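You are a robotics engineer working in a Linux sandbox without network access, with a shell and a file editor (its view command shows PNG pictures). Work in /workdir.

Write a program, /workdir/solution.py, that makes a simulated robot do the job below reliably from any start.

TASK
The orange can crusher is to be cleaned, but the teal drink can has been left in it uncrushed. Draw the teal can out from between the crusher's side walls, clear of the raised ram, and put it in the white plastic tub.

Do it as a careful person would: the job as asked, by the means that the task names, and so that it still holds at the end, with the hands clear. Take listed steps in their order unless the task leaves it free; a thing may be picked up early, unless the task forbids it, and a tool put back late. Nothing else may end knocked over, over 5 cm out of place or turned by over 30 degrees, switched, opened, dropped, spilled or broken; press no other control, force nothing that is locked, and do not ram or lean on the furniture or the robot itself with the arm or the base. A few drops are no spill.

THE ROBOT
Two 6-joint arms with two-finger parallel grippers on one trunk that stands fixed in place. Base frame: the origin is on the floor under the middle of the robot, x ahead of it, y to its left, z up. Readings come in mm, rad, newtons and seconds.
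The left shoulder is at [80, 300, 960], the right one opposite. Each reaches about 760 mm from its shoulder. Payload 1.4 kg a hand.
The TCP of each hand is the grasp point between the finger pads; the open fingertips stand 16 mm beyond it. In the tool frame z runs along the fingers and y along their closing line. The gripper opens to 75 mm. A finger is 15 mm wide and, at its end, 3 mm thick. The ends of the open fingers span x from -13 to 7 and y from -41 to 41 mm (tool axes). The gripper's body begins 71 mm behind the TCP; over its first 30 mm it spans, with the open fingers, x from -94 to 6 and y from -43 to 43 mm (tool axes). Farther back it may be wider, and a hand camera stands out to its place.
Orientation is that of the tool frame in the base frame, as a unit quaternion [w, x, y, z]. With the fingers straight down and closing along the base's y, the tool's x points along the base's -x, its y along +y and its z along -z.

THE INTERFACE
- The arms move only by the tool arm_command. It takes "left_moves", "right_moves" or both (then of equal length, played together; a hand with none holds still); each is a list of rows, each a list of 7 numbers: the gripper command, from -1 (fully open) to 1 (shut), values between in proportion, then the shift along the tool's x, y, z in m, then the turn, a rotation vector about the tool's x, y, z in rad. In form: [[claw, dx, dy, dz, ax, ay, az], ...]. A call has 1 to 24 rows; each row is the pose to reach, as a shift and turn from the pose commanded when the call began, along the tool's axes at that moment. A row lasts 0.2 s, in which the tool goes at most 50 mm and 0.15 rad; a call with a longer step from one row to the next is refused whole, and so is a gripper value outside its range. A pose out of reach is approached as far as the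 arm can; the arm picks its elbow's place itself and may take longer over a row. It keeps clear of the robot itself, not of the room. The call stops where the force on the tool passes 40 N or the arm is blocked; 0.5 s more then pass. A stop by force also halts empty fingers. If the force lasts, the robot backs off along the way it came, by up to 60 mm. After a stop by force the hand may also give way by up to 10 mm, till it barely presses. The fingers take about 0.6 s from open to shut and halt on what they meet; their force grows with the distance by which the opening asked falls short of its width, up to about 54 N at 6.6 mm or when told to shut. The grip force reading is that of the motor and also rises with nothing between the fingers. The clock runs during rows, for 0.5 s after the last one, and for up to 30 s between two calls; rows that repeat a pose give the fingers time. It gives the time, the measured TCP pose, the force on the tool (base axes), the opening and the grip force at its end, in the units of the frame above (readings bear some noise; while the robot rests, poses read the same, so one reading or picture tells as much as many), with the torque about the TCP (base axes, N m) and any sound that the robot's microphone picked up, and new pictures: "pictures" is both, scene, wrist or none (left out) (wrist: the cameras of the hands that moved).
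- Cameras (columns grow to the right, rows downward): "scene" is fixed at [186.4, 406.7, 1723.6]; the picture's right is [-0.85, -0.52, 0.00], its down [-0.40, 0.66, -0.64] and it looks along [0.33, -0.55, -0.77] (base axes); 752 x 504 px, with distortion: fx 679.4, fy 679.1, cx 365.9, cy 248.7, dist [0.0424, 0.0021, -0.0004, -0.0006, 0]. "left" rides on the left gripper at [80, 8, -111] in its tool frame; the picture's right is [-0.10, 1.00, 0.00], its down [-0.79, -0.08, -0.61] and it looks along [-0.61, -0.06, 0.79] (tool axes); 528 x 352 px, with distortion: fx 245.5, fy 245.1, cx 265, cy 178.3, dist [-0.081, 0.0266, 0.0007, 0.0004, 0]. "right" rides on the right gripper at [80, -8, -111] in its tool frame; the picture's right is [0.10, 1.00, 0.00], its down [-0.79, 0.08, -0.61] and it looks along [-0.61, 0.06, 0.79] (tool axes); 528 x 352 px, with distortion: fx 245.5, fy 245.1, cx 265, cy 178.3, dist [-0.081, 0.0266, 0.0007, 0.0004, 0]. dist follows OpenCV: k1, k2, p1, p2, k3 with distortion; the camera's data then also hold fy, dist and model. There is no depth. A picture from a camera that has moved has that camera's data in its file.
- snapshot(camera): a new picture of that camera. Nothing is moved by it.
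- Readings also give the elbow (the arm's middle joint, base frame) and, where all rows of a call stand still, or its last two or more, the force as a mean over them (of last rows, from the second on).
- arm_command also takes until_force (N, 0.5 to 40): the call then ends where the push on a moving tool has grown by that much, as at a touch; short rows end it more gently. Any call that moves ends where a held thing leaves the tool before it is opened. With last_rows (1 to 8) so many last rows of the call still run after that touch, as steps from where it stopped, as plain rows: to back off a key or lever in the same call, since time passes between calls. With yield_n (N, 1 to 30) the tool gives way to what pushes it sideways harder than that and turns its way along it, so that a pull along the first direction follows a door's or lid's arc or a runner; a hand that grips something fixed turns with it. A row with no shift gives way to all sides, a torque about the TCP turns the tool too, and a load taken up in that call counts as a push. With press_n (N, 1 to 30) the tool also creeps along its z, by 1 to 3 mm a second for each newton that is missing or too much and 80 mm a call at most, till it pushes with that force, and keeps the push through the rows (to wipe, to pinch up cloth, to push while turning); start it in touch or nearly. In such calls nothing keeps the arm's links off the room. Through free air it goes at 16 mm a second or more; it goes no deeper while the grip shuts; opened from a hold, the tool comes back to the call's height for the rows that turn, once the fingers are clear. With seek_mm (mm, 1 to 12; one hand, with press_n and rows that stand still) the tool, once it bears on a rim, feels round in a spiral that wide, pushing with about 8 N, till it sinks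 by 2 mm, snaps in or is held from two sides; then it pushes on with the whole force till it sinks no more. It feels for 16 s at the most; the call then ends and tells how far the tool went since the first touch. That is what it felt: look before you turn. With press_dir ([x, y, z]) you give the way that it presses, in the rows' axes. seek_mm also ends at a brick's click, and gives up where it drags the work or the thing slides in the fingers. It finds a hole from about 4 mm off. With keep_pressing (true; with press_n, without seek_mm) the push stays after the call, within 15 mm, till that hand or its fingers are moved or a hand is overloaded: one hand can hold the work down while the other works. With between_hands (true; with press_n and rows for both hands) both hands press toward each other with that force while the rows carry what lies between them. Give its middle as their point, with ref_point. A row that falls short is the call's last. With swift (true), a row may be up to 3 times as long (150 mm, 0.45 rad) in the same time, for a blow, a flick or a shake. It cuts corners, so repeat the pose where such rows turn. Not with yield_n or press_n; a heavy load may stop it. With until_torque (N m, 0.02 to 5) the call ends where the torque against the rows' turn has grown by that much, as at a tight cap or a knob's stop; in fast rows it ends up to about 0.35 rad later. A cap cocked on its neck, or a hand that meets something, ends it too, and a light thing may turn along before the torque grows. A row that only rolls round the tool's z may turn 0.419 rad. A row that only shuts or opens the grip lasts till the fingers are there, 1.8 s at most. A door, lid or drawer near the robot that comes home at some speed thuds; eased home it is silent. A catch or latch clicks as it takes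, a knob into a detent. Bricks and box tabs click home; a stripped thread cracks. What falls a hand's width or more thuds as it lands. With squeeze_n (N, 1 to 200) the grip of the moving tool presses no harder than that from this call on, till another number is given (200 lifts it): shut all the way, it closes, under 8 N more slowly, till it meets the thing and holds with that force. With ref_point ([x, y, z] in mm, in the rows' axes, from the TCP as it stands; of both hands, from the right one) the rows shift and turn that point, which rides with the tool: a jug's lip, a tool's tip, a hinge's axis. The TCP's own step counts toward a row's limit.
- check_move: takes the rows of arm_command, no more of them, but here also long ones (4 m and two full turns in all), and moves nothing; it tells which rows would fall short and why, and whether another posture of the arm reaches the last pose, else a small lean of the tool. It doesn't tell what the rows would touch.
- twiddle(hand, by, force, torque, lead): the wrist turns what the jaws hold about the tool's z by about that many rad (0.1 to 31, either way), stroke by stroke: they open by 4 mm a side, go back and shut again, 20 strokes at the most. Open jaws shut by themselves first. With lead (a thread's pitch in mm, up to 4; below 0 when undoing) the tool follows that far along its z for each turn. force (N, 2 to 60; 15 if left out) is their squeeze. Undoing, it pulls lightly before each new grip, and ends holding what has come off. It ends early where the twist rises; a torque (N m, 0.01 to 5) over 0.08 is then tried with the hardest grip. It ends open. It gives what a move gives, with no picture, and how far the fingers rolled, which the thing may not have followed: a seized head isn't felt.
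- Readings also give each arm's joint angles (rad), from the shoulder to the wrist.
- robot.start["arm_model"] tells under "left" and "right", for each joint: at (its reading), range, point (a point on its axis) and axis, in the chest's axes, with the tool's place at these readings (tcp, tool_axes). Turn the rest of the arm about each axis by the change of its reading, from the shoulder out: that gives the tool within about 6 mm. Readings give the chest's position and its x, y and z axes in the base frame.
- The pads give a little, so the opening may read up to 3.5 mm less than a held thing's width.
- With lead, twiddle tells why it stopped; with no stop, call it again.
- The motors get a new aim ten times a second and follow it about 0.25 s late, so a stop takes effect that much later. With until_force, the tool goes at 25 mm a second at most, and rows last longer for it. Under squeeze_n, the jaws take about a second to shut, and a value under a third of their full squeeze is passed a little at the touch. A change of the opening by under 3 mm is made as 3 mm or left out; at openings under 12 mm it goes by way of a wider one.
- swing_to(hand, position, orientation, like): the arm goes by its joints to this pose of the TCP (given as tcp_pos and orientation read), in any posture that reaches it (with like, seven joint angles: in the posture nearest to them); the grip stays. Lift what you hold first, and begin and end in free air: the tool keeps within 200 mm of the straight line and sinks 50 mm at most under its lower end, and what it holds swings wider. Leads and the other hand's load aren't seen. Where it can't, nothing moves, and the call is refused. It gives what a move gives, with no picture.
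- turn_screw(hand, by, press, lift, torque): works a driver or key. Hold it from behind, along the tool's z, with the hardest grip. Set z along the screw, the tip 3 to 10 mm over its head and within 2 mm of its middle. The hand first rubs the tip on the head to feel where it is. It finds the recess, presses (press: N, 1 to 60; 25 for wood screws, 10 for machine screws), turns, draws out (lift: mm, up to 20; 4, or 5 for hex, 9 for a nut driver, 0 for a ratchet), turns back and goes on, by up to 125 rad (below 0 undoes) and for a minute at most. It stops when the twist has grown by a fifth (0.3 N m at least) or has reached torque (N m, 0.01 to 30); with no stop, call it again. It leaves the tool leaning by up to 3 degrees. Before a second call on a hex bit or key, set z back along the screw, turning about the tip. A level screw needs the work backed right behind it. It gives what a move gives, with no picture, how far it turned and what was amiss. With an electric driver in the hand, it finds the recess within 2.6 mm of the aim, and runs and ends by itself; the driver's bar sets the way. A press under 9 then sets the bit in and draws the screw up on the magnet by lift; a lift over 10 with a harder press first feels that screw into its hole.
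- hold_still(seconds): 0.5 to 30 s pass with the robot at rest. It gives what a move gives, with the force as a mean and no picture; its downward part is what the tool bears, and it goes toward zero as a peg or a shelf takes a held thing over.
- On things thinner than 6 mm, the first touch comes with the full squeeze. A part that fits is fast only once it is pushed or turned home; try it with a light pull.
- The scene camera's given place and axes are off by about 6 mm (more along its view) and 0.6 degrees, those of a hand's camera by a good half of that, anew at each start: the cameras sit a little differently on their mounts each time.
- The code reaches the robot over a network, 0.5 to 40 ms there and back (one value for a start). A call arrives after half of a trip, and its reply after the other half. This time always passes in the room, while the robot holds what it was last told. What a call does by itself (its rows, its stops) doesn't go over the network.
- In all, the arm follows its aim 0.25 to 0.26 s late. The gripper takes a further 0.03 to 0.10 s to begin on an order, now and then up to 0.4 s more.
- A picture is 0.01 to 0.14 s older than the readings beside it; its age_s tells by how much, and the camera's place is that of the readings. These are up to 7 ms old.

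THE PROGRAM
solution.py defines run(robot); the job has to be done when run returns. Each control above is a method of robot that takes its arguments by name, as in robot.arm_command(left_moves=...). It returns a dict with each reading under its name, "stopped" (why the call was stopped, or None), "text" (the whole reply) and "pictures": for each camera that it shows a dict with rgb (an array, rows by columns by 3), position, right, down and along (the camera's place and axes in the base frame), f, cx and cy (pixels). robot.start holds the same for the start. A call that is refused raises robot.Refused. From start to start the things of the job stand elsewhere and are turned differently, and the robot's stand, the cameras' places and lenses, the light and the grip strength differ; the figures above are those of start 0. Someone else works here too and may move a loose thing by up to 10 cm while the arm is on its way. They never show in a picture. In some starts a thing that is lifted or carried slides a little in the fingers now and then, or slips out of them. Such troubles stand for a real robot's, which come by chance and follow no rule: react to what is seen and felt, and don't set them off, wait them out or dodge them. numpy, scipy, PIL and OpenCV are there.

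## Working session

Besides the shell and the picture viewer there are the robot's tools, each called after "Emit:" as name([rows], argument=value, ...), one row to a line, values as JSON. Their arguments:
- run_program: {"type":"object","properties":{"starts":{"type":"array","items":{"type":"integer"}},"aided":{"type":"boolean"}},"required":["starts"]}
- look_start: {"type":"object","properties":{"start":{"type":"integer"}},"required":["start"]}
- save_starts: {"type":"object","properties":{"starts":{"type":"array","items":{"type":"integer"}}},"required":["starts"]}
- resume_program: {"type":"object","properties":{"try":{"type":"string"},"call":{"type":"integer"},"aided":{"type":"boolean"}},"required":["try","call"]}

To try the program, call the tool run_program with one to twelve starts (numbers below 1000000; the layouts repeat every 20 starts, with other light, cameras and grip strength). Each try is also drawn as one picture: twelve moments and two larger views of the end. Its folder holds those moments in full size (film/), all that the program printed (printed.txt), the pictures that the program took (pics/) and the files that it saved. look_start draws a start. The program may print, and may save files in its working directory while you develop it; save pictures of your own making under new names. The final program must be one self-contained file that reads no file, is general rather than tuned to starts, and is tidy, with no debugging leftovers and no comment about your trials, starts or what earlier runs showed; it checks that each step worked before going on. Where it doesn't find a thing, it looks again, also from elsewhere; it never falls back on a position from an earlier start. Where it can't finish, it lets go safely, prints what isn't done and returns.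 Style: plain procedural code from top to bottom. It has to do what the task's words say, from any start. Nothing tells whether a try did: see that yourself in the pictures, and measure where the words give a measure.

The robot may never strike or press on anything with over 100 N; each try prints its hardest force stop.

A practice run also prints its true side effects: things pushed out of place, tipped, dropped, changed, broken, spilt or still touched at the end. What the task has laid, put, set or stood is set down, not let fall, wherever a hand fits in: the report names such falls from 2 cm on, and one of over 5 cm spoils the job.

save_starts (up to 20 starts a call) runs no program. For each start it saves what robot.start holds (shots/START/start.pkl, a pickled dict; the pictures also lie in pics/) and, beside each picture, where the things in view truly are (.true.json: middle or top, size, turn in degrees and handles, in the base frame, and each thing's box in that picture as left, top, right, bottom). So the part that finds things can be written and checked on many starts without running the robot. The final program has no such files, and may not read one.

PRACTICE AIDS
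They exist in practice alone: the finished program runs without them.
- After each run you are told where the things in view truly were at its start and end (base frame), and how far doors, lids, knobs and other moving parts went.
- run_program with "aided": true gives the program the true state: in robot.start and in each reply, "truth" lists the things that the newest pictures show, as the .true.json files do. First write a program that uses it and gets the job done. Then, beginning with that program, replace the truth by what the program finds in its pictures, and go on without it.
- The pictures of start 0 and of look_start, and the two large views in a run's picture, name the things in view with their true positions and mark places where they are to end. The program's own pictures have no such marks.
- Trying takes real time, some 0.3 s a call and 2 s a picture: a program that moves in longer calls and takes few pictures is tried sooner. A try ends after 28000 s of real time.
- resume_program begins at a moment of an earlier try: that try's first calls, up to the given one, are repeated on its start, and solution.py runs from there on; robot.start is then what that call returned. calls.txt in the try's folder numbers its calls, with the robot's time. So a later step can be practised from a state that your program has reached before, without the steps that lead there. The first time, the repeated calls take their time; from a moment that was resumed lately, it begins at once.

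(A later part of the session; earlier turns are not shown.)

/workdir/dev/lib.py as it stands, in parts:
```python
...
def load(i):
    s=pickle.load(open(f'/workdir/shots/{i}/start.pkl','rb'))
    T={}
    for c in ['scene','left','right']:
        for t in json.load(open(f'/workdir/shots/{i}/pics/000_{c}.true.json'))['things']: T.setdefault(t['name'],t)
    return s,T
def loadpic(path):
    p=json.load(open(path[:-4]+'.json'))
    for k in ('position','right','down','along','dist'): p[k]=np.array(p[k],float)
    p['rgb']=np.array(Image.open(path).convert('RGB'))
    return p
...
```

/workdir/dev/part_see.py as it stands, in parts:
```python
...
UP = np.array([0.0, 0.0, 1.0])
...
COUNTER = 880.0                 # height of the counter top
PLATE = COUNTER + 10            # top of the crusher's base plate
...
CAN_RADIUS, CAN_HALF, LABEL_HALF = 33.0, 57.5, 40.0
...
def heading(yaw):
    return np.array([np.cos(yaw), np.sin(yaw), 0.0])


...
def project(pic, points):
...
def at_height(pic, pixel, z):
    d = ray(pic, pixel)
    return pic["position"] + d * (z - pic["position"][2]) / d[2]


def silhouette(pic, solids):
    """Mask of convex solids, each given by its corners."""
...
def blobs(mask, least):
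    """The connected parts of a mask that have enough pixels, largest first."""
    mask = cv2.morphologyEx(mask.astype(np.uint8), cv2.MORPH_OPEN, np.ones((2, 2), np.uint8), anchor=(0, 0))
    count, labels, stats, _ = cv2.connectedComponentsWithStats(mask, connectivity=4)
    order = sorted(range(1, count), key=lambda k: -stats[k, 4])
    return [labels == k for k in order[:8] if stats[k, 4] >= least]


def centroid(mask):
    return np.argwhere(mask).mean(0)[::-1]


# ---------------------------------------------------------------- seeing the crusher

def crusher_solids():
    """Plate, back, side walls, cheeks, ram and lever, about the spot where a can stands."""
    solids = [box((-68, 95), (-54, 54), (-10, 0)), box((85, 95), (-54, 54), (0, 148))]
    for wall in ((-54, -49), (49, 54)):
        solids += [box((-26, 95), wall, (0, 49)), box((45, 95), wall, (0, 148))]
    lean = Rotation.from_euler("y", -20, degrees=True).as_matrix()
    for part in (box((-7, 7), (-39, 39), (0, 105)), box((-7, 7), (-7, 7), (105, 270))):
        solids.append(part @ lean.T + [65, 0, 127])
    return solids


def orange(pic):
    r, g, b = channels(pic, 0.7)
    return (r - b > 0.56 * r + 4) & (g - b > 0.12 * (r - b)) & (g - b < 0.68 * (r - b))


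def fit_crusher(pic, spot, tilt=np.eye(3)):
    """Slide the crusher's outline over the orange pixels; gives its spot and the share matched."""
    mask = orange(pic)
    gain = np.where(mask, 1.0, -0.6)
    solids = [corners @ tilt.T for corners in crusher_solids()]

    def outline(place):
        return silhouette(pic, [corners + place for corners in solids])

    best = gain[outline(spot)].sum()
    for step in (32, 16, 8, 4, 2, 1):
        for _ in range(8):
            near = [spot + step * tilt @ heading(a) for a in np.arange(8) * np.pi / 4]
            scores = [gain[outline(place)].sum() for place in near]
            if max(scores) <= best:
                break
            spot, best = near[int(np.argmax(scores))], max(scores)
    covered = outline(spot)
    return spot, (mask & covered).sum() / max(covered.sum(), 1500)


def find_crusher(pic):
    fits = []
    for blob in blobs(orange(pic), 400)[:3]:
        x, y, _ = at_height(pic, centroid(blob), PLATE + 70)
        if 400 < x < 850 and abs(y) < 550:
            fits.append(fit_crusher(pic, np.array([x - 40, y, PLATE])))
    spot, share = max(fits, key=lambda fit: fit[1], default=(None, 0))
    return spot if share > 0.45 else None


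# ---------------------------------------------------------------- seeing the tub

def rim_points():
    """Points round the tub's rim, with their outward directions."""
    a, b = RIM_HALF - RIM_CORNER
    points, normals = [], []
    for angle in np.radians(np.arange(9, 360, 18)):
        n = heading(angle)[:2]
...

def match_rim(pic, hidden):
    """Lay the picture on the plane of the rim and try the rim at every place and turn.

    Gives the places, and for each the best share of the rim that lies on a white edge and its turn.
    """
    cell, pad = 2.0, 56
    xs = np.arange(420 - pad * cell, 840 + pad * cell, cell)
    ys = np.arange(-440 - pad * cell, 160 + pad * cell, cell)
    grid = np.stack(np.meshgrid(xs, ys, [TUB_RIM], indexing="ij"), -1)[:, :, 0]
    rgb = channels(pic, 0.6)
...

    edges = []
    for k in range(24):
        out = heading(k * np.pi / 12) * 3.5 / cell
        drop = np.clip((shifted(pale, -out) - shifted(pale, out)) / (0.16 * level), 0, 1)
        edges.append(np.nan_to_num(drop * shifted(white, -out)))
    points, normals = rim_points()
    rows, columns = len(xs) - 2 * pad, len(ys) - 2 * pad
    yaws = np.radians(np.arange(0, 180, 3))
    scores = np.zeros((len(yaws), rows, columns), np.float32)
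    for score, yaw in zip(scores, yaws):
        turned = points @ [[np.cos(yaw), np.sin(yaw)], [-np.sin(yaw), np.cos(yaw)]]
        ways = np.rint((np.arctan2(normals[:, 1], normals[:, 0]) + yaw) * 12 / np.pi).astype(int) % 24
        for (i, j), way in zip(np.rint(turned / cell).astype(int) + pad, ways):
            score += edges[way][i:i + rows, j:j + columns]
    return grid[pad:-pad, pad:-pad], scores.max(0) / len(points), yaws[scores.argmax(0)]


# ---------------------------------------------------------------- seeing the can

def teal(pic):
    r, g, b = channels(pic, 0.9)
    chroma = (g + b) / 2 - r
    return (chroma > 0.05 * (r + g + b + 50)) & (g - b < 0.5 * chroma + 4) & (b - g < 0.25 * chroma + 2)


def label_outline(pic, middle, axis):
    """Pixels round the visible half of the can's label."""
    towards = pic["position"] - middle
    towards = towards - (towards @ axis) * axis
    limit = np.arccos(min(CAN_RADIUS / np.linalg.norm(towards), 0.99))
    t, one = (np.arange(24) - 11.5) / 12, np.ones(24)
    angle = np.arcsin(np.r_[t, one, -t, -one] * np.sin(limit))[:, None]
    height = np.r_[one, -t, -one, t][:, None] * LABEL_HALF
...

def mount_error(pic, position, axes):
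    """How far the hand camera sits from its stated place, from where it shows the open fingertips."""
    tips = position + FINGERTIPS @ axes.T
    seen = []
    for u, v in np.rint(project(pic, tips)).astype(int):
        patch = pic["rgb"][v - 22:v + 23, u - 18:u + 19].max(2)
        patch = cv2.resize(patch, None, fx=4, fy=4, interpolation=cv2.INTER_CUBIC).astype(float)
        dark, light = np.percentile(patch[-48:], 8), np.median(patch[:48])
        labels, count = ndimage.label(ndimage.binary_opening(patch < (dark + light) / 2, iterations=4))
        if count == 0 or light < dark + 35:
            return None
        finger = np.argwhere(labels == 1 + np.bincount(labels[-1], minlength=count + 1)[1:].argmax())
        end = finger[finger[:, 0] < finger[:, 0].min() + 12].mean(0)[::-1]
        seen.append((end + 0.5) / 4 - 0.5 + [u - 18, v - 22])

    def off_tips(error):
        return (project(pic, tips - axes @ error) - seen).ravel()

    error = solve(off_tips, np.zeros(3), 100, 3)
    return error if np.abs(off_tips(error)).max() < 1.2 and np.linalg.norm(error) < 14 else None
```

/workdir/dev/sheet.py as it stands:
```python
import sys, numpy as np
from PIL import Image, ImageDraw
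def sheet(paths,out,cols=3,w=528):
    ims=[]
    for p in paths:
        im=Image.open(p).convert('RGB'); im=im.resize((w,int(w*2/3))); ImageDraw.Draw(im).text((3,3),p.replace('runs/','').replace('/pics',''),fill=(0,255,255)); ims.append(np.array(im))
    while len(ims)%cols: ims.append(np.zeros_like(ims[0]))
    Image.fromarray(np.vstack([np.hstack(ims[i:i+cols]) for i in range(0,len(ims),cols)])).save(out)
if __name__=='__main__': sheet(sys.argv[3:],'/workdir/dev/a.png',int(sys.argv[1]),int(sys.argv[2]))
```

View /workdir/runs/005_start21/film.png

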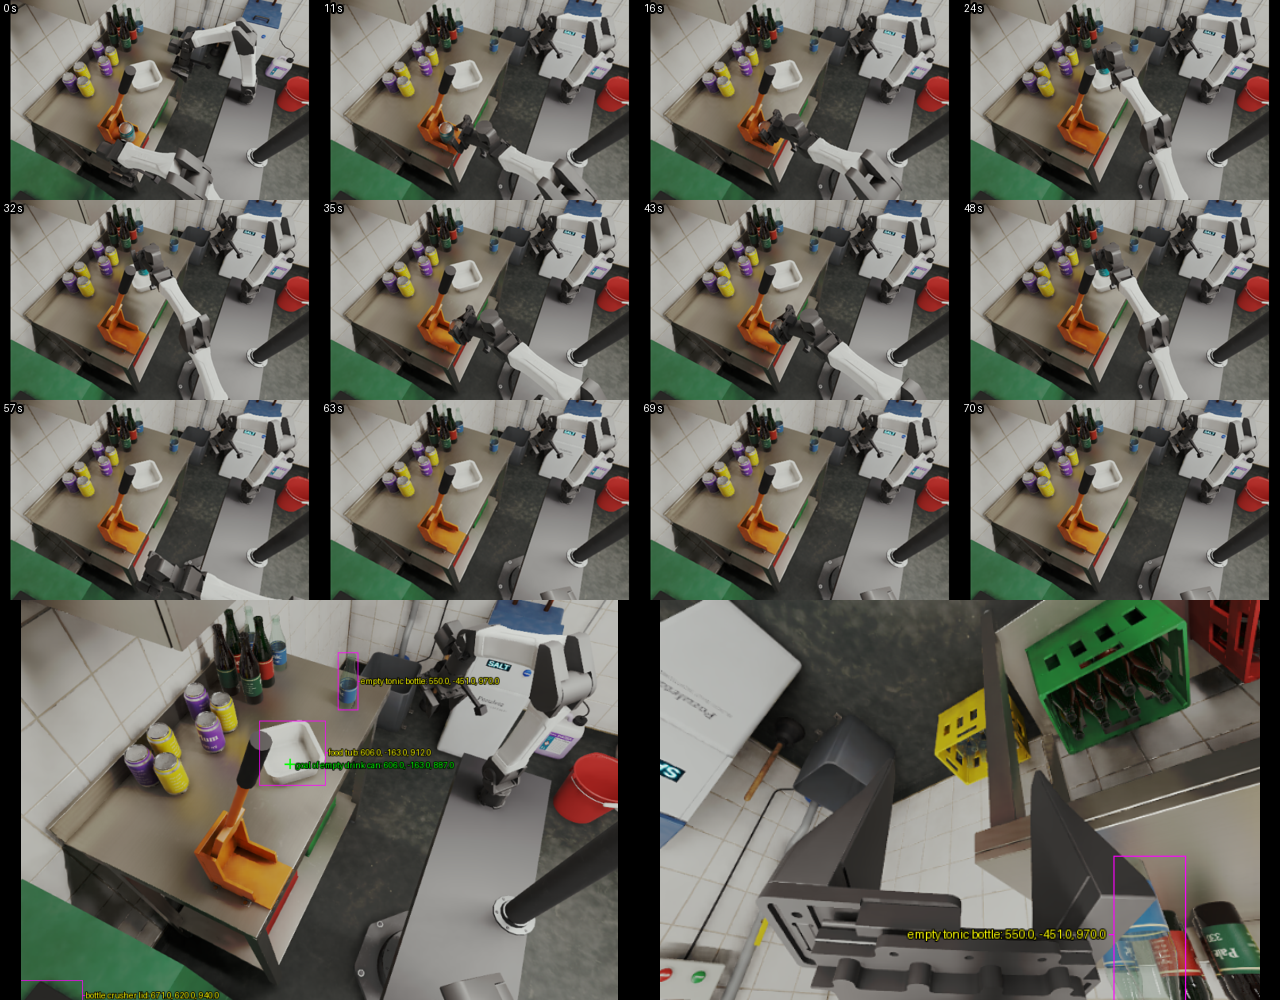

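```bash
cd /workdir; cut -c1-200 runs/005_start27/log.txt | sed -n '22,200p' | grep -v "find_can\|mount_err"; python3 dev/sheet.py 2 752 runs/005_start21/mask_013.jpg runs/005_start21/mask_014.jpg $(ls runs/005_start27/mask*.jpg | tail -2)
```

```text
10  l t15.1 by [0. 0. 0.] at [511.7 178.8 988.8] miss [ 1.  -0.1 -0.2] F [-2.  1. -0.] w 63.9/13
   > take True {middle:[26.8  0.   6.3] axis:[-0.97 -0.   -0.25] error:[ 5.8  1.9 13.9]}
## draw_out left [506.6 179.5 890. ]
11  l t16.2 by [ 0.  0. 18.] at [512.  179.2 999.3] miss [ 0.3  0.4 -7.5] F [-1. -1. -2.] w 63.9/13
12  l t17.9 by [-62.  -0.   0.] at [ 454.9  178.4 1006.1] miss [ 4.9 -0.8  6.8] F [ 4. -1. -0.] w 63.9/13
   > draw_out True 
## deliver left [506.6 179.5 890. ]
13  l t19.5 by [-0.   0.  66.1] at [ 451.8  180.3 1064.2] miss [-3.1  1.9 -8. ] F [ 1.  0. -3.] w 63.9/13 T:can [455.0, 183.0, 1022.0] 1 T:tub [638.0, -165.0, 912.0] 0
   > check_hold True {middle:[26.5 -0.   9. ] axis:[-0.97  0.   -0.25] error:[ 5.8  1.9 13.9]}
   > rim 0.99 next 0.40 [ 632. -164.]
   > find_tub ([ 632. -164.  945.] 1.15) 
   > place_in_tub None 
14  l t21.7 by [  66.4 -129.6    8.2] at [ 516.8   53.5 1083. ] miss [-1.4  2.8 10.6] F [-4.  2. -2.] w 63.9/13 T:can [518.0, 58.0, 1040.0] 1 T:tub [638.0, -165.0, 912.0] 0
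   > check_hold True {middle:[25.8  0.   7.5] axis:[-0.96  0.   -0.27] error:[ 5.8  1.9 13.9]}
   > rim 0.99 next 0.40 [ 632. -164.]
   > find_tub ([ 632. -164.  945.] 1.15) 
## set_down left [516.6  49.5 880. ]
15  l t23.2 by [  2.6  -3.4 -22. ] at [ 521.4   49.5 1066. ] miss [ 2.  -0.6  5. ] F [-1.  1.  2.] w 63.9/13
16  l t24.5 by [ -2.    0.6 -22. ] at [ 519.6   49.9 1043.8] miss [ 0.2 -0.2 -0.2] F [1. 0. 2.] w 63.9/13
17  l t25.9 by [ -0.2   0.2 -22. ] at [ 519.4   49.8 1022.2] miss [-0.  -0.3  0.4] F [1. 2. 2.] w 63.9/13
18  l t27.2 by [  0.    0.3 -22. ] at [ 519.2   50.  1000. ] miss [-0.2 -0.1 -0.2] F [-0. -0.  2.] w 63.9/13
19  l t28.1 by [ 0.2  0.1 -8. ] at [519.4  49.3 991.9] miss [-0.  -0.8 -0.1] F [-0. -1.  2.] w 63.9/12
20  l t29.1 by [ 0.   0.8 -8. ] at [519.4  49.7 983.8] miss [-0.  -0.4 -0.1] F [0. 0. 2.] w 63.9/12
21  l t30.0 by [ 0.   0.4 -8. ] at [521.1  49.5 980.6] miss [ 1.7 -0.6  4.8] F [-1.  0.  2.] w 63.9/13
22  l t30.9 by [-1.7  0.6 -8. ] at [521.3  49.1 980.3] miss [ 1.9 -1.   7.7] F [-0. -1.  4.] w 63.9/12
23  l t31.9 by [-1.9  1.  -8. ] at [521.2  49.  980.1] miss [ 1.8 -1.1  7.8] F [-1.  0.  6.] w 63.9/12
24  l t33.0 by [ 0.  -0.  20.3] at [520.   50.2 981.2] miss [ -1.2   1.2 -19.2] F [-1. -1. -3.] w 63.9/13
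   > set_down True 
   > deliver [516.6  49.5 880. ] 
## withdraw left
25  l t34.2 by [0. 0. 0.] at [519.   49.5 979.1] miss [-1.  -0.7 -2.1] F [ 1. -1. -2.] w 74.8/0
26  l t35.9 by [-52.8  26.6  35.1] at [ 467.1   76.7 1011.9] miss [ 0.9  0.6 -2.3] F [ 3. -0. -2.] w 74.8/0
27  l t37.0 by [-56.4  30.9  28.1] at [ 411.2  106.5 1042. ] miss [ 0.5 -1.1  2. ] F [ 6. -2.  0.] w 74.8/0
28  l t39.8 by [-81.2 193.5 -82. ] at [326.9 301.4 959.7] miss [-3.1  1.4 -0.3] F [-2.  0. -2.] w 74.8/0
   > withdraw None 
## take right [516.6  49.5 880. ] 0.65
29  r t44.7 by [126.6 437.7  34.2] at [395.6 -46.  961.7] miss [-1.9 -4.3 -1.8] F [-2. -2. -0.] w 75.1/0 T:can [518.0, 55.0, 937.0] 0 T:tub [638.0, -165.0, 912.0] 0
30  r t45.9 by [46.2 43.7 -7.3] at [440.9  -1.7 956.4] miss [-0.9  0.6  2. ] F [-3. -4.  1.] w 75.1/0 T:can [518.0, 55.0, 937.0] 0 T:tub [638.0, -165.0, 912.0] 0
31  r t47.3 by [28.7 19.2  1.8] at [470.1  19.5 964. ] miss [0.5 2.  5.8] F [-3. -3. -0.] w 75.1/0 T:can [518.0, 55.0, 937.0] 0 T:tub [638.0, -165.0, 912.0] 0
32  r t48.5 by [25.3  8.2 -4. ] at [494.7  29.6 959. ] miss [-0.7  1.9 -1. ] F [-4. -2.  1.] w 75.1/0 T:can [518.0, 55.0, 937.0] 0 T:tub [638.0, -165.0, 912.0] 0
33  r t49.5 by [15.2 10.2  2.2] at [509.5  40.1 960.8] miss [-0.4  0.3 -0.4] F [-5. -2.  0.] w 75.1/0 T:can [518.0, 55.0, 937.0] 0 T:tub [638.0, -165.0, 912.0] 0
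34  r t50.6 by [16.3 14.3  1. ] at [526.3  54.3 962.4] miss [ 0.5 -0.1  0.6] F [-4. -4. -0.] w 75.1/0 T:can [518.0, 55.0, 937.0] 0 T:tub [638.0, -165.0, 912.0] 0
35  r t52.6 by [0. 0. 0.] at [526.3  54.4 962.6] miss [0.  0.1 0.2] F [-3. -3. -1.] w 63.9/12
   > take True {middle:[25.6  0.   6.1] axis:[-0.97 -0.   -0.25] error:[ 8.4  6.1 -1.2]}
## deliver right [506.6 179.5 890. ]
36  r t54.5 by [ 0.   0.  91.1] at [ 527.8   55.4 1036.5] miss [  1.5   1.  -17.2] F [-4. -3. -3.] w 63.9/12 T:can [520.0, 55.0, 1010.0] 2 T:tub [638.0, -165.0, 912.0] 0
   > check_hold True {middle:[24.7  0.   7.2] axis:[-0.96 -0.01 -0.27] error:[ 8.4  6.1 -1.2]}
   > rim 0.99 next 0.39 [ 632. -164.]
   > find_tub ([ 632. -164.  945.] 1.15) 
   > place_in_tub [ 617.6 -167.5  884. ] 
37  r t57.7 by [  97.2 -217.1   17.4] at [ 623.7 -160.9 1065.8] miss [-1.3  0.8 11.9] F [-6. -1. -3.] w 63.9/12 T:can [617.0, -158.0, 1043.0] 1 T:tub [638.0, -165.0, 912.0] 0
   > check_hold True {middle:[25.8  0.   9.7] axis:[-0.98  0.   -0.22] error:[ 8.4  6.1 -1.2]}
   > rim 0.49 next 0.28 [ 630. -162.]
   > find_tub ([ 630. -162.  945.] 1.15) 
## set_down right [ 617.6 -167.5  884. ]
38  r t59.4 by [ -0.7  -1.3 -22. ] at [ 623.3 -161.2 1051.1] miss [0.3 1.  7.3] F [1. 1. 2.] w 63.9/12
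39  r t60.7 by [ -0.3  -1.  -22. ] at [ 623.6 -163.  1028.7] miss [ 0.6 -0.8 -0.4] F [-0.  0.  2.] w 63.9/12
40  r t62.0 by [ -0.6   0.8 -22. ] at [ 623.5 -162.6 1006.5] miss [ 0.5 -0.4 -0.2] F [-0.  0.  2.] w 63.9/12
41  r t63.4 by [ -0.5   0.4 -22. ] at [ 623.  -162.1  984.7] miss [-0.   0.1  0.2] F [ 1. -0.  2.] w 63.9/12
42  r t64.3 by [ 0.  -0.1 -8. ] at [ 623.2 -162.7  976.9] miss [ 0.2 -0.5  0.2] F [-0.  1.  3.] w 63.9/12
43  r t65.2 by [-0.2  0.5 -8. ] at [ 622.6 -162.3  968.3] miss [-0.4 -0.1 -0.6] F [1. 0. 2.] w 63.9/12
44  r t66.2 by [ 0.4  0.1 -8. ] at [ 624.9 -161.4  965. ] miss [1.9 0.8 4.7] F [-0.  0.  3.] w 63.9/12
45  r t67.1 by [-1.9 -0.8 -8. ] at [ 625.1 -161.8  964.9] miss [2.1 0.4 7.9] F [-1. -0.  3.] w 63.9/12
46  r t68.0 by [-2.1 -0.4 -8. ] at [ 625.1 -160.9  964.8] miss [2.1 1.3 7.9] F [4. 0. 4.] w 63.9/12
47  r t69.2 by [-0.  -0.  20.5] at [ 623.6 -161.8  964.8] miss [ -1.5  -0.9 -20.5] F [-0. -1. -2.] w 63.9/12
   > set_down True 
   > deliver [ 617.6 -167.5  884. ] 
## withdraw right
48  r t70.3 by [0. 0. 0.] at [ 621.2 -162.9  958.5] miss [-2.4 -1.1 -6.3] F [ 0. -0. -1.] w 74.8/0
49  r t72.1 by [-56.8 -13.9  38.2] at [ 566.6 -176.5  996.6] miss [ 2.2  0.3 -0.1] F [ 0.  0. -1.] w 74.8/0
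50  r t73.6 by [-118.   -28.8   43.4] at [ 448.6 -205.  1043.9] miss [-0.   0.3  3.9] F [4. 0. 1.] w 74.8/0
51  r t77.9 by [-178.6 -275.  -113.9] at [ 264.4 -478.4  927.4] miss [-5.6  1.6 -2.6] F [-2.  3. -3.] w 74.8/0
   > withdraw None 
52 snapshot T:can [617.0, -160.0, 941.0] 0 T:tub [638.0, -165.0, 912.0] 0
```

View /workdir/dev/a.png

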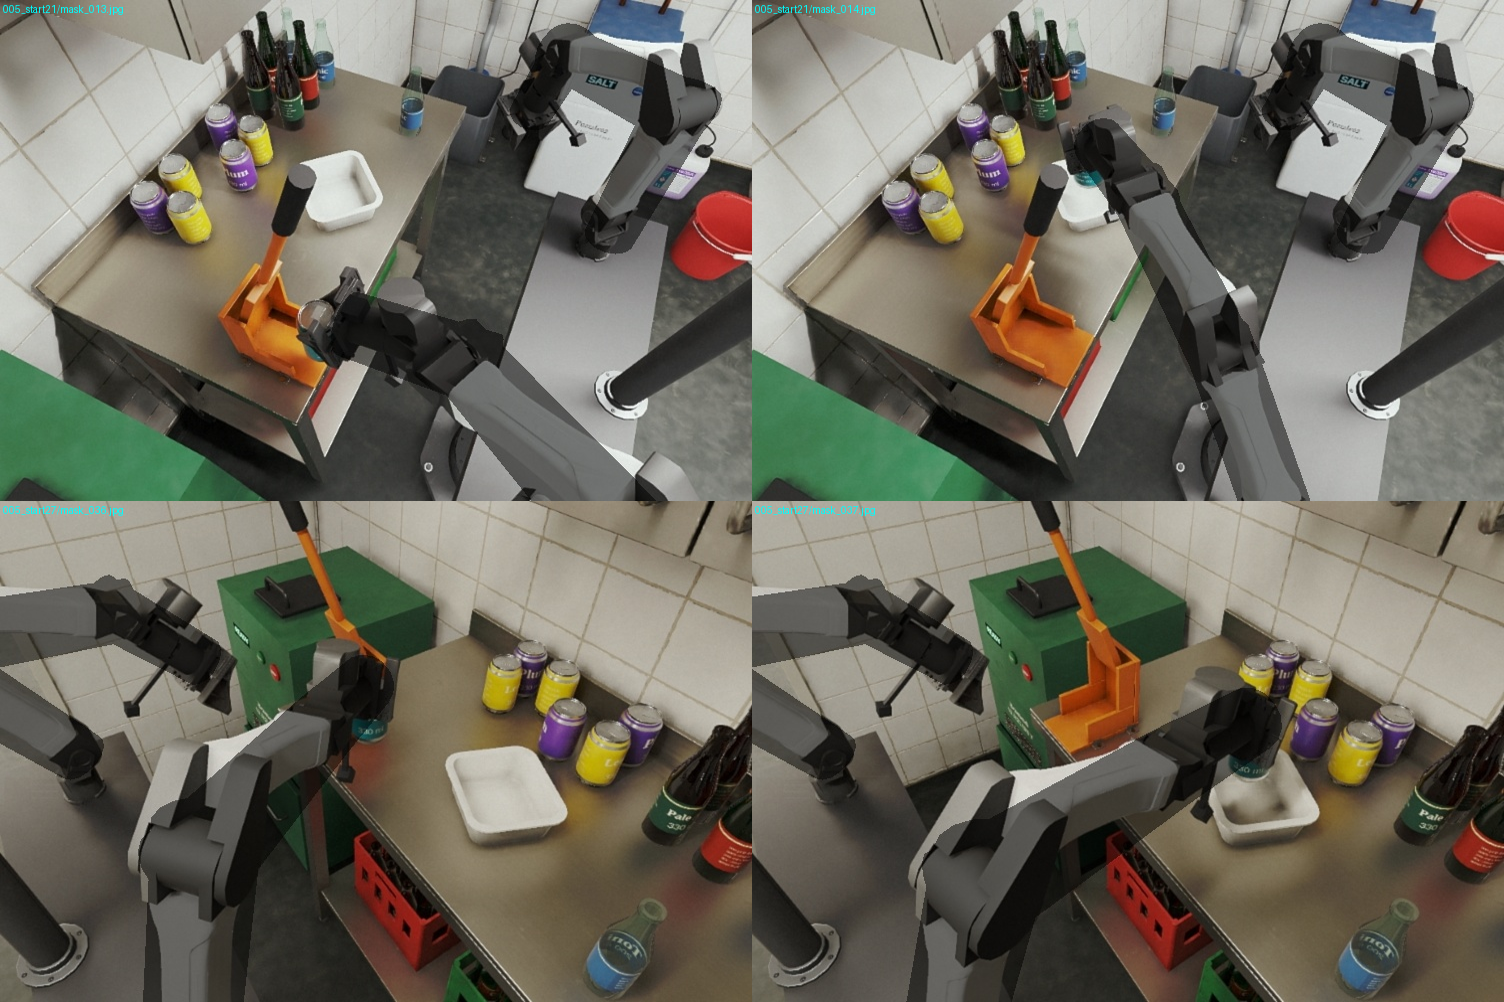

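```bash
cd /workdir; python3 dev/sheet.py 3 528 runs/005_start21/pics/027_left.png runs/005_start21/pics/029_right.png runs/005_start27/pics/029_right.png runs/005_start27/pics/033_right.png runs/005_start21/pics/020_left.png $(ls runs/005_start27/pics/*scene.png | tail -1); ls runs/005_start21/pics/*scene.png
```

```text
runs/005_start21/pics/000_scene.png
runs/005_start21/pics/003_scene.png
runs/005_start21/pics/015_scene.png
runs/005_start21/pics/016_scene.png
runs/005_start21/pics/017_scene.png
runs/005_start21/pics/018_scene.png
runs/005_start21/pics/019_scene.png
runs/005_start21/pics/020_scene.png
runs/005_start21/pics/021_scene.png
runs/005_start21/pics/022_scene.png
runs/005_start21/pics/023_scene.png
runs/005_start21/pics/029_scene.png
runs/005_start21/pics/036_scene.pngTraceback (most recent call last):
  File "/workdir/dev/sheet.py", line 9, in <module>
    if __name__=='__main__': sheet(sys.argv[3:],'/workdir/dev/a.png',int(sys.argv[1]),int(sys.argv[2]))
                             ~~~~~^^^^^^^^^^^^^^^^^^^^^^^^^^^^^^^^^^^^^^^^^^^^^^^^^^^^^^^^^^^^^^^^^^^^^
  File "/workdir/dev/sheet.py", line 6, in sheet
    im=Image.open(p).convert('RGB'); im=im.resize((w,int(w*2/3))); ImageDraw.Draw(im).text((3,3),p.replace('runs/','').replace('/pics',''),fill=(0,255,255)); ims.append(np.array(im))
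       ~~~~~~~~~~^^^
    fp = builtins.open(filename, "rb")
FileNotFoundError: [Errno 2] No such file or directory: 'runs/005_start21/pics/027_left.png'
```

View /workdir/dev/a.png

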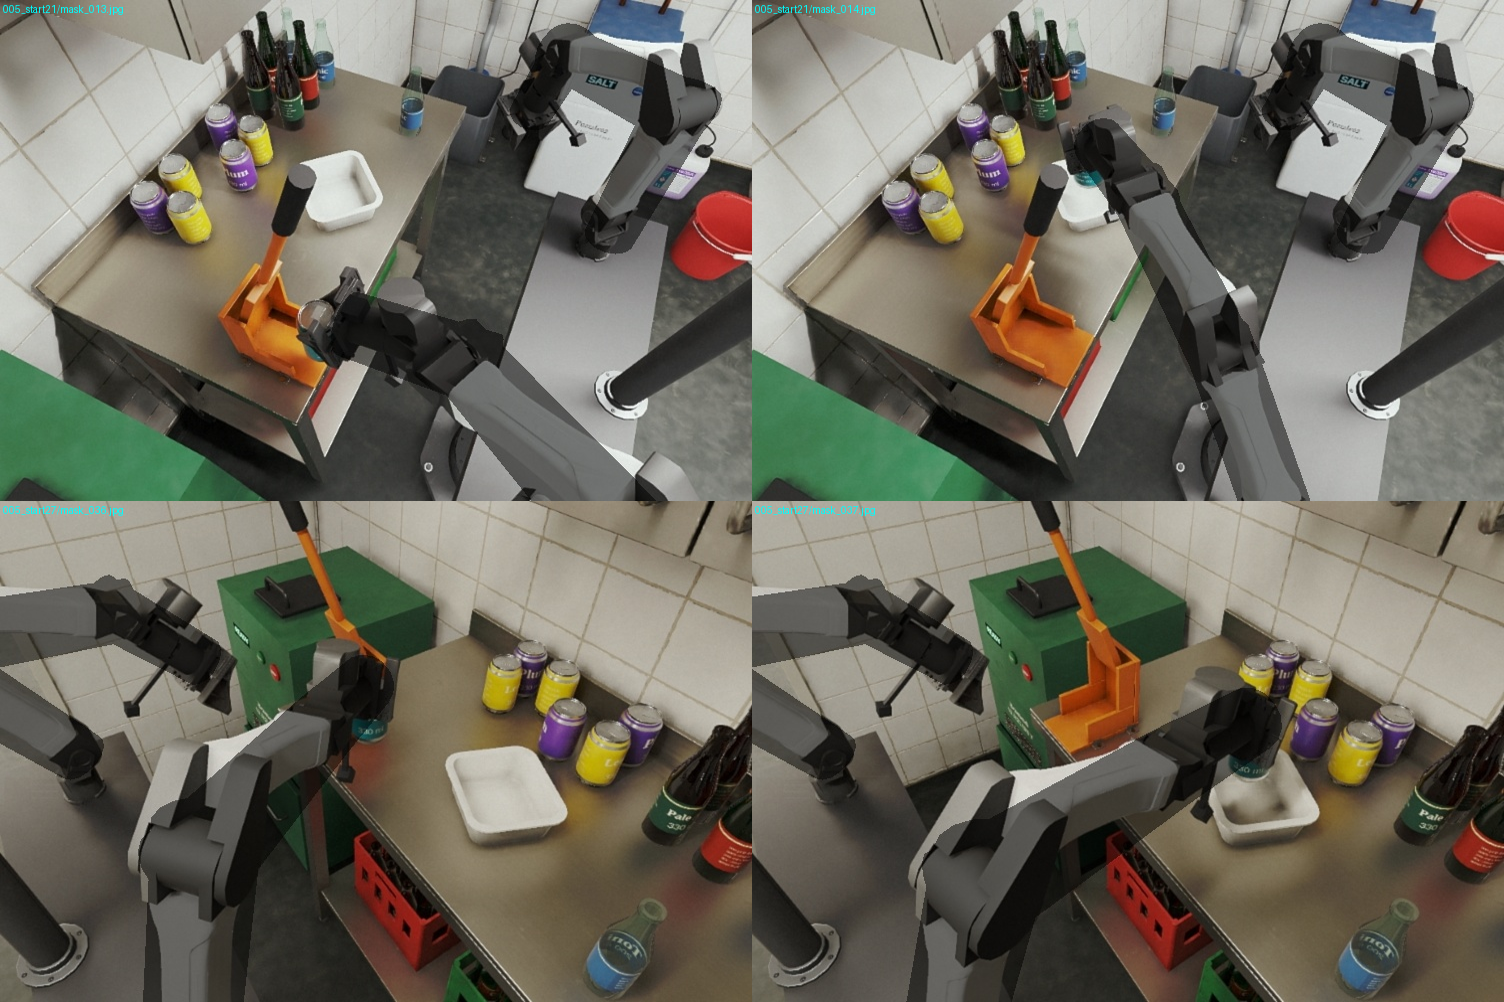

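```bash
cd /workdir; python3 dev/sheet.py 3 528 $(ls runs/005_start21/pics/*left.png | tail -1) $(ls runs/005_start21/pics/*right.png | tail -1) $(ls runs/005_start27/pics/*right.png | sed -n '2p;6p') runs/005_start21/pics/022_left.png $(ls runs/005_start27/pics/*scene.png | tail -1); grep -A2 "^29\|^30\|^31" runs/005_start27/log.txt | cut -c1-100; grep "find_can" runs/005_start27/log.txt | tail -9
```

```text
29  r t44.7 by [126.6 437.7  34.2] at [395.6 -46.  961.7] miss [-1.9 -4.3 -1.8] F [-2. -2. -0.] w 75
   > mount_error [ 1.1  2.9 -2.5] 
   > find_can ([526.   62.3 933.4] [-0.03 -0.03  1.  ] 0.98) 
30  r t45.9 by [46.2 43.7 -7.3] at [440.9  -1.7 956.4] miss [-0.9  0.6  2. ] F [-3. -4.  1.] w 75.1/
   > mount_error None 
   > find_can ([525.9  60.7 934.9] [-0.03 -0.02  1.  ] 0.97) 
31  r t47.3 by [28.7 19.2  1.8] at [470.1  19.5 964. ] miss [0.5 2.  5.8] F [-3. -3. -0.] w 75.1/0 T
   > mount_error [ 1.   2.3 -3.1] 
   > find_can ([526.9  57.  935.5] [-0.03 -0.02  1.  ] 0.95) 
   > find_can ([ 520.2   54.8 1056.3] [-0.12 -0.04  0.99] 0.53) 
   > find_can ([526.   62.3 933.4] [-0.03 -0.03  1.  ] 0.98) 
   > find_can ([525.9  60.7 934.9] [-0.03 -0.02  1.  ] 0.97) 
   > find_can ([526.9  57.  935.5] [-0.03 -0.02  1.  ] 0.95) 
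   > find_can ([526.1  55.7 935.7] [-0.02 -0.01  1.  ] 0.91) 
   > find_can ([525.8  55.  935.8] [-0.01 -0.01  1.  ] 0.76) 
   > find_can ([525.   55.6 936.3] [-0. -0.  1.] 0.72) 
   > find_can ([ 527.8   55.7 1010.7] [ 0.01 -0.01  1.  ] 0.72) 
   > find_can ([ 627.  -159.3 1038.5] [0.01 0.   1.  ] 0.61) 
```

View /workdir/dev/a.png

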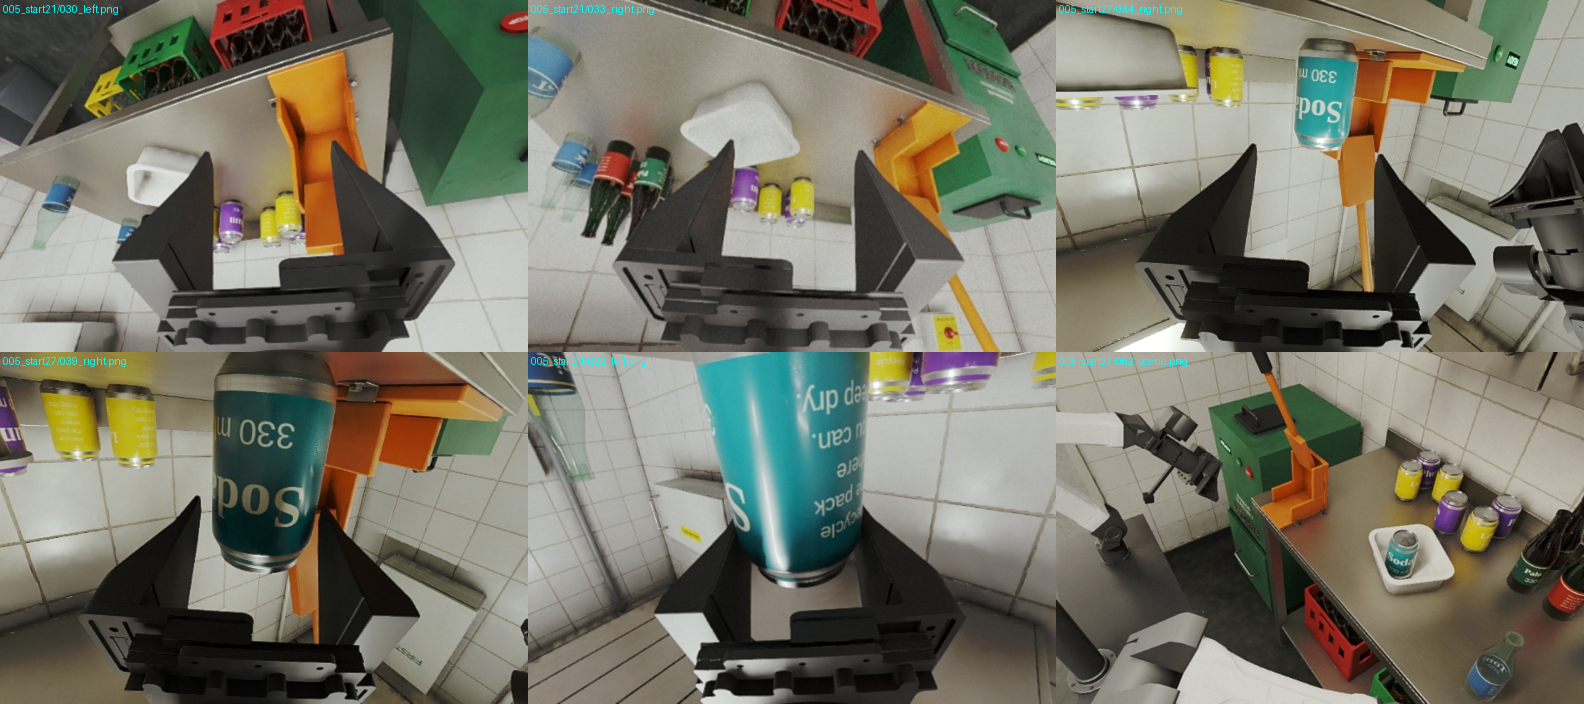

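```bash
cd /workdir; python3 - <<'EOF'
p='/workdir/dev/part_see.py'; s=open(p).read()
a=s.index('def fit_crusher('); b=s.index('# ---------------------------------------------------------------- seeing the tub')
s=s[:a]+'''def find_crusher(pic):
    """The spot where a can stands in the crusher, or None."""
    mask, solids, fits = orange(pic), crusher_solids(), []

    def outline(spot):
        return silhouette(pic, [corners + spot for corners in solids])

    for blob in blobs(mask, 400)[:3]:
        x, y, _ = at_height(pic, centroid(blob), PLATE + 70)
        if 400 < x < 850 and abs(y) < 550:
            spot, covered = slide(pic, mask, outline, np.array([x - 40, y, PLATE]), 32)
            fits.append((spot, (mask & covered).sum() / max(covered.sum(), 1500)))
    spot, share = max(fits, key=lambda fit: fit[1], default=(None, 0))
    return spot if share > 0.45 else None


'''+s[b:]
s=s.replace('''    return np.argwhere(mask).mean(0)[::-1]
''','''    return np.argwhere(mask).mean(0)[::-1]


def slide(pic, mask, outline, place, step):
    """Slide a thing over the counter till its outline best covers a mask; gives its place and pixels."""
    gain = np.where(mask, 1.0, -0.6) * ~pic["hidden"]
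    best = gain[outline(place)].sum()
    while step >= 1:
        near = [place + step * heading(a) for a in np.arange(8) * np.pi / 4]
        scores = [gain[outline(other)].sum() for other in near]
        if max(scores) > best:
            place, best = near[int(np.argmax(scores))], max(scores)
        else:
            step /= 2
    return place, outline(place) & ~pic["hidden"]
''')
s=s.replace('def match_rim(pic, hidden):','def match_rim(pic, hidden, yaws):').replace('''    yaws = np.radians(np.arange(0, 180, 3))
''','').replace('try the rim at every place and turn.','try the rim at every place, turned by each of the yaws.')
s=s.replace('''yaws[scores.argmax(0)]
''','''yaws[scores.argmax(0)]


def find_tub(pic):
    """The middle of the tub's rim and its turn, or None."""
    places, scores, yaws = match_rim(pic, pic["hidden"], np.radians(np.arange(0, 180, 3)))
    best = np.unravel_index(scores.argmax(), scores.shape)
    return (places[best], yaws[best]) if scores[best] > 0.45 else None


def tub_unmoved(before, now, tub):
    """Whether the part of the rim that shows in both pictures is still in its place."""
    shares = []
    for pic in (before, now):
        places, scores, _ = match_rim(pic, before["hidden"] | now["hidden"], np.array([tub[1]]))
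        shares.append(scores[np.linalg.norm(places - tub[0], axis=-1) < 5].max())
    return shares[1] > 0.55 * shares[0] + 0.03
''')
s=s.replace('''def mount_error(''','''def spot_can(pic, crusher):
    """The can as it stands or lies anywhere on the counter: its middle and axis, or None."""
    mask = cv2.morphologyEx(teal(pic).astype(np.uint8), cv2.MORPH_CLOSE, np.ones((7, 7), np.uint8)) > 0
    fits = []
    for blob, axis in itertools.product(blobs(mask, 60), [UP, *map(heading, np.arange(12) * np.pi / 12)]):
        guess = at_height(pic, centroid(blob), COUNTER + (CAN_HALF if axis[2] else CAN_RADIUS))
        if (np.abs(guess - crusher - [120, -300, 0]) > [220, 420, 100]).any():
            continue

        def outline(middle):
            corners = np.rint(label_outline(pic, middle, axis) * 16).astype(np.int32)
            return cv2.fillPoly(np.zeros(mask.shape, np.uint8), [corners], 1, shift=4) > 0

        middle, covered = slide(pic, blob, outline, guess, 8)
        fits.append((middle, axis, (blob & covered).sum() / (blob | covered).sum()))
    middle, axis, share = max(fits, key=lambda fit: fit[2], default=(None, None, 0))
    return (middle, axis) if share > 0.3 else None


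def mount_error(''')
open(p,'w').write(s)
EOF
cat > dev/t_spot.py <<'EOF'
import sys,glob,time,re; sys.path.insert(0,'/workdir/dev')
from lib import load,loadpic
import part_see
from part_see import *
from PIL import Image
np.set_printoptions(precision=1,suppress=True,linewidth=220)
_max=max
def spy(*a,**k):
    r=_max(*a,**k)
    if 'default' in k and len(r)==3:
        global last; last=(r[2],_max([f[2] for f in a[0] if f[1][2]!=r[1][2]],default=0) if r[1] is not None else 0)
    return r
part_see.max=spy
ims=[]
for d in sorted(glob.glob('runs/004_start*'))+['runs/005_start27','runs/005_start21']:
    i=int(d.split('start')[1]); s,T=load(i%20); c0=np.array(T['empty drink can']['centre']); tub=np.array(T['food tub']['centre'])
    fs=sorted(glob.glob(d+'/pics/*scene.png')); o='%2d'%i
    for f in (fs[0],fs[-1]):
        pic=loadpic(f); pic['hidden']=np.zeros(pic['rgb'].shape[:2],bool); t0=time.time()
        r=spot_can(pic,c0-57*UP); ref=c0 if f==fs[0] else tub
        o+=' | %s %.2f %.2f %.1fs'%(None if r is None else ((r[0]-ref)[:2].round(),'up' if r[1][2] else 'lying'),*last,time.time()-t0)
        u,v=project(pic,ref+[0,0,30]).astype(int); im=pic['rgb'].copy(); m=teal(pic); im[m]=(im[m]*0.5+[127,0,127])
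        im=np.pad(im,((60,60),(60,60),(0,0)))[v:v+120,u:u+120]; ims.append(cv2.resize(im,(228,228)))
    print(o)
Image.fromarray(np.vstack([np.hstack(ims[i:i+7]) for i in range(0,28,7)])).save('dev/a.png')
EOF
python3 dev/t_spot.py | sed 's/array//g'
```

```text
 1 | (([ 14., -11.]), 'up') 0.63 0.46 0.3s | (([  2., -10.]), 'lying') 0.48 0.47 0.3s
10 | (([ 0., 35.]), 'up') 0.68 0.66 0.3s | (([-1., 21.]), 'up') 0.61 0.60 0.3s
11 | (([  9., -27.]), 'up') 0.45 0.24 0.6s | None 0.18 0.16 0.6s
12 | (([15., 18.]), 'up') 0.76 0.68 0.3s | (([-14.,  18.]), 'up') 0.74 0.58 0.3s
13 | (([ 21., -12.]), 'up') 0.60 0.32 0.3s | (([ 14., -15.]), 'up') 0.67 0.65 0.6s
 2 | (([-2., 43.]), 'up') 0.76 0.74 0.3s | (([-15.,  29.]), 'up') 0.76 0.71 0.4s
 3 | (([ 21., -16.]), 'up') 0.47 0.28 0.4s | (([ -5., -20.]), 'up') 0.68 0.63 0.6s
 4 | (([22., -2.]), 'up') 0.68 0.48 0.3s | (([ 6., -2.]), 'up') 0.69 0.65 0.7s
 5 | (([-16.,  47.]), 'up') 0.72 0.65 0.3s | (([-12.,  35.]), 'up') 0.71 0.69 0.3s
 6 | (([17., 16.]), 'up') 0.77 0.68 0.3s | (([ 3., 16.]), 'up') 0.74 0.61 0.3s
 7 | None 0.10 0.08 0.8s | (([8., 4.]), 'up') 0.70 0.67 0.7s
 9 | None 0.10 0.03 1.2s | (([ 11., -26.]), 'up') 0.79 0.72 0.4s
27 | (([ 7., 35.]), 'up') 0.75 0.70 3.1s | (([-11.,  23.]), 'up') 0.77 0.72 0.3s
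21 | (([ 22., -36.]), 'up') 0.43 0.21 0.3s | None 0.00 0.00 0.0s
```

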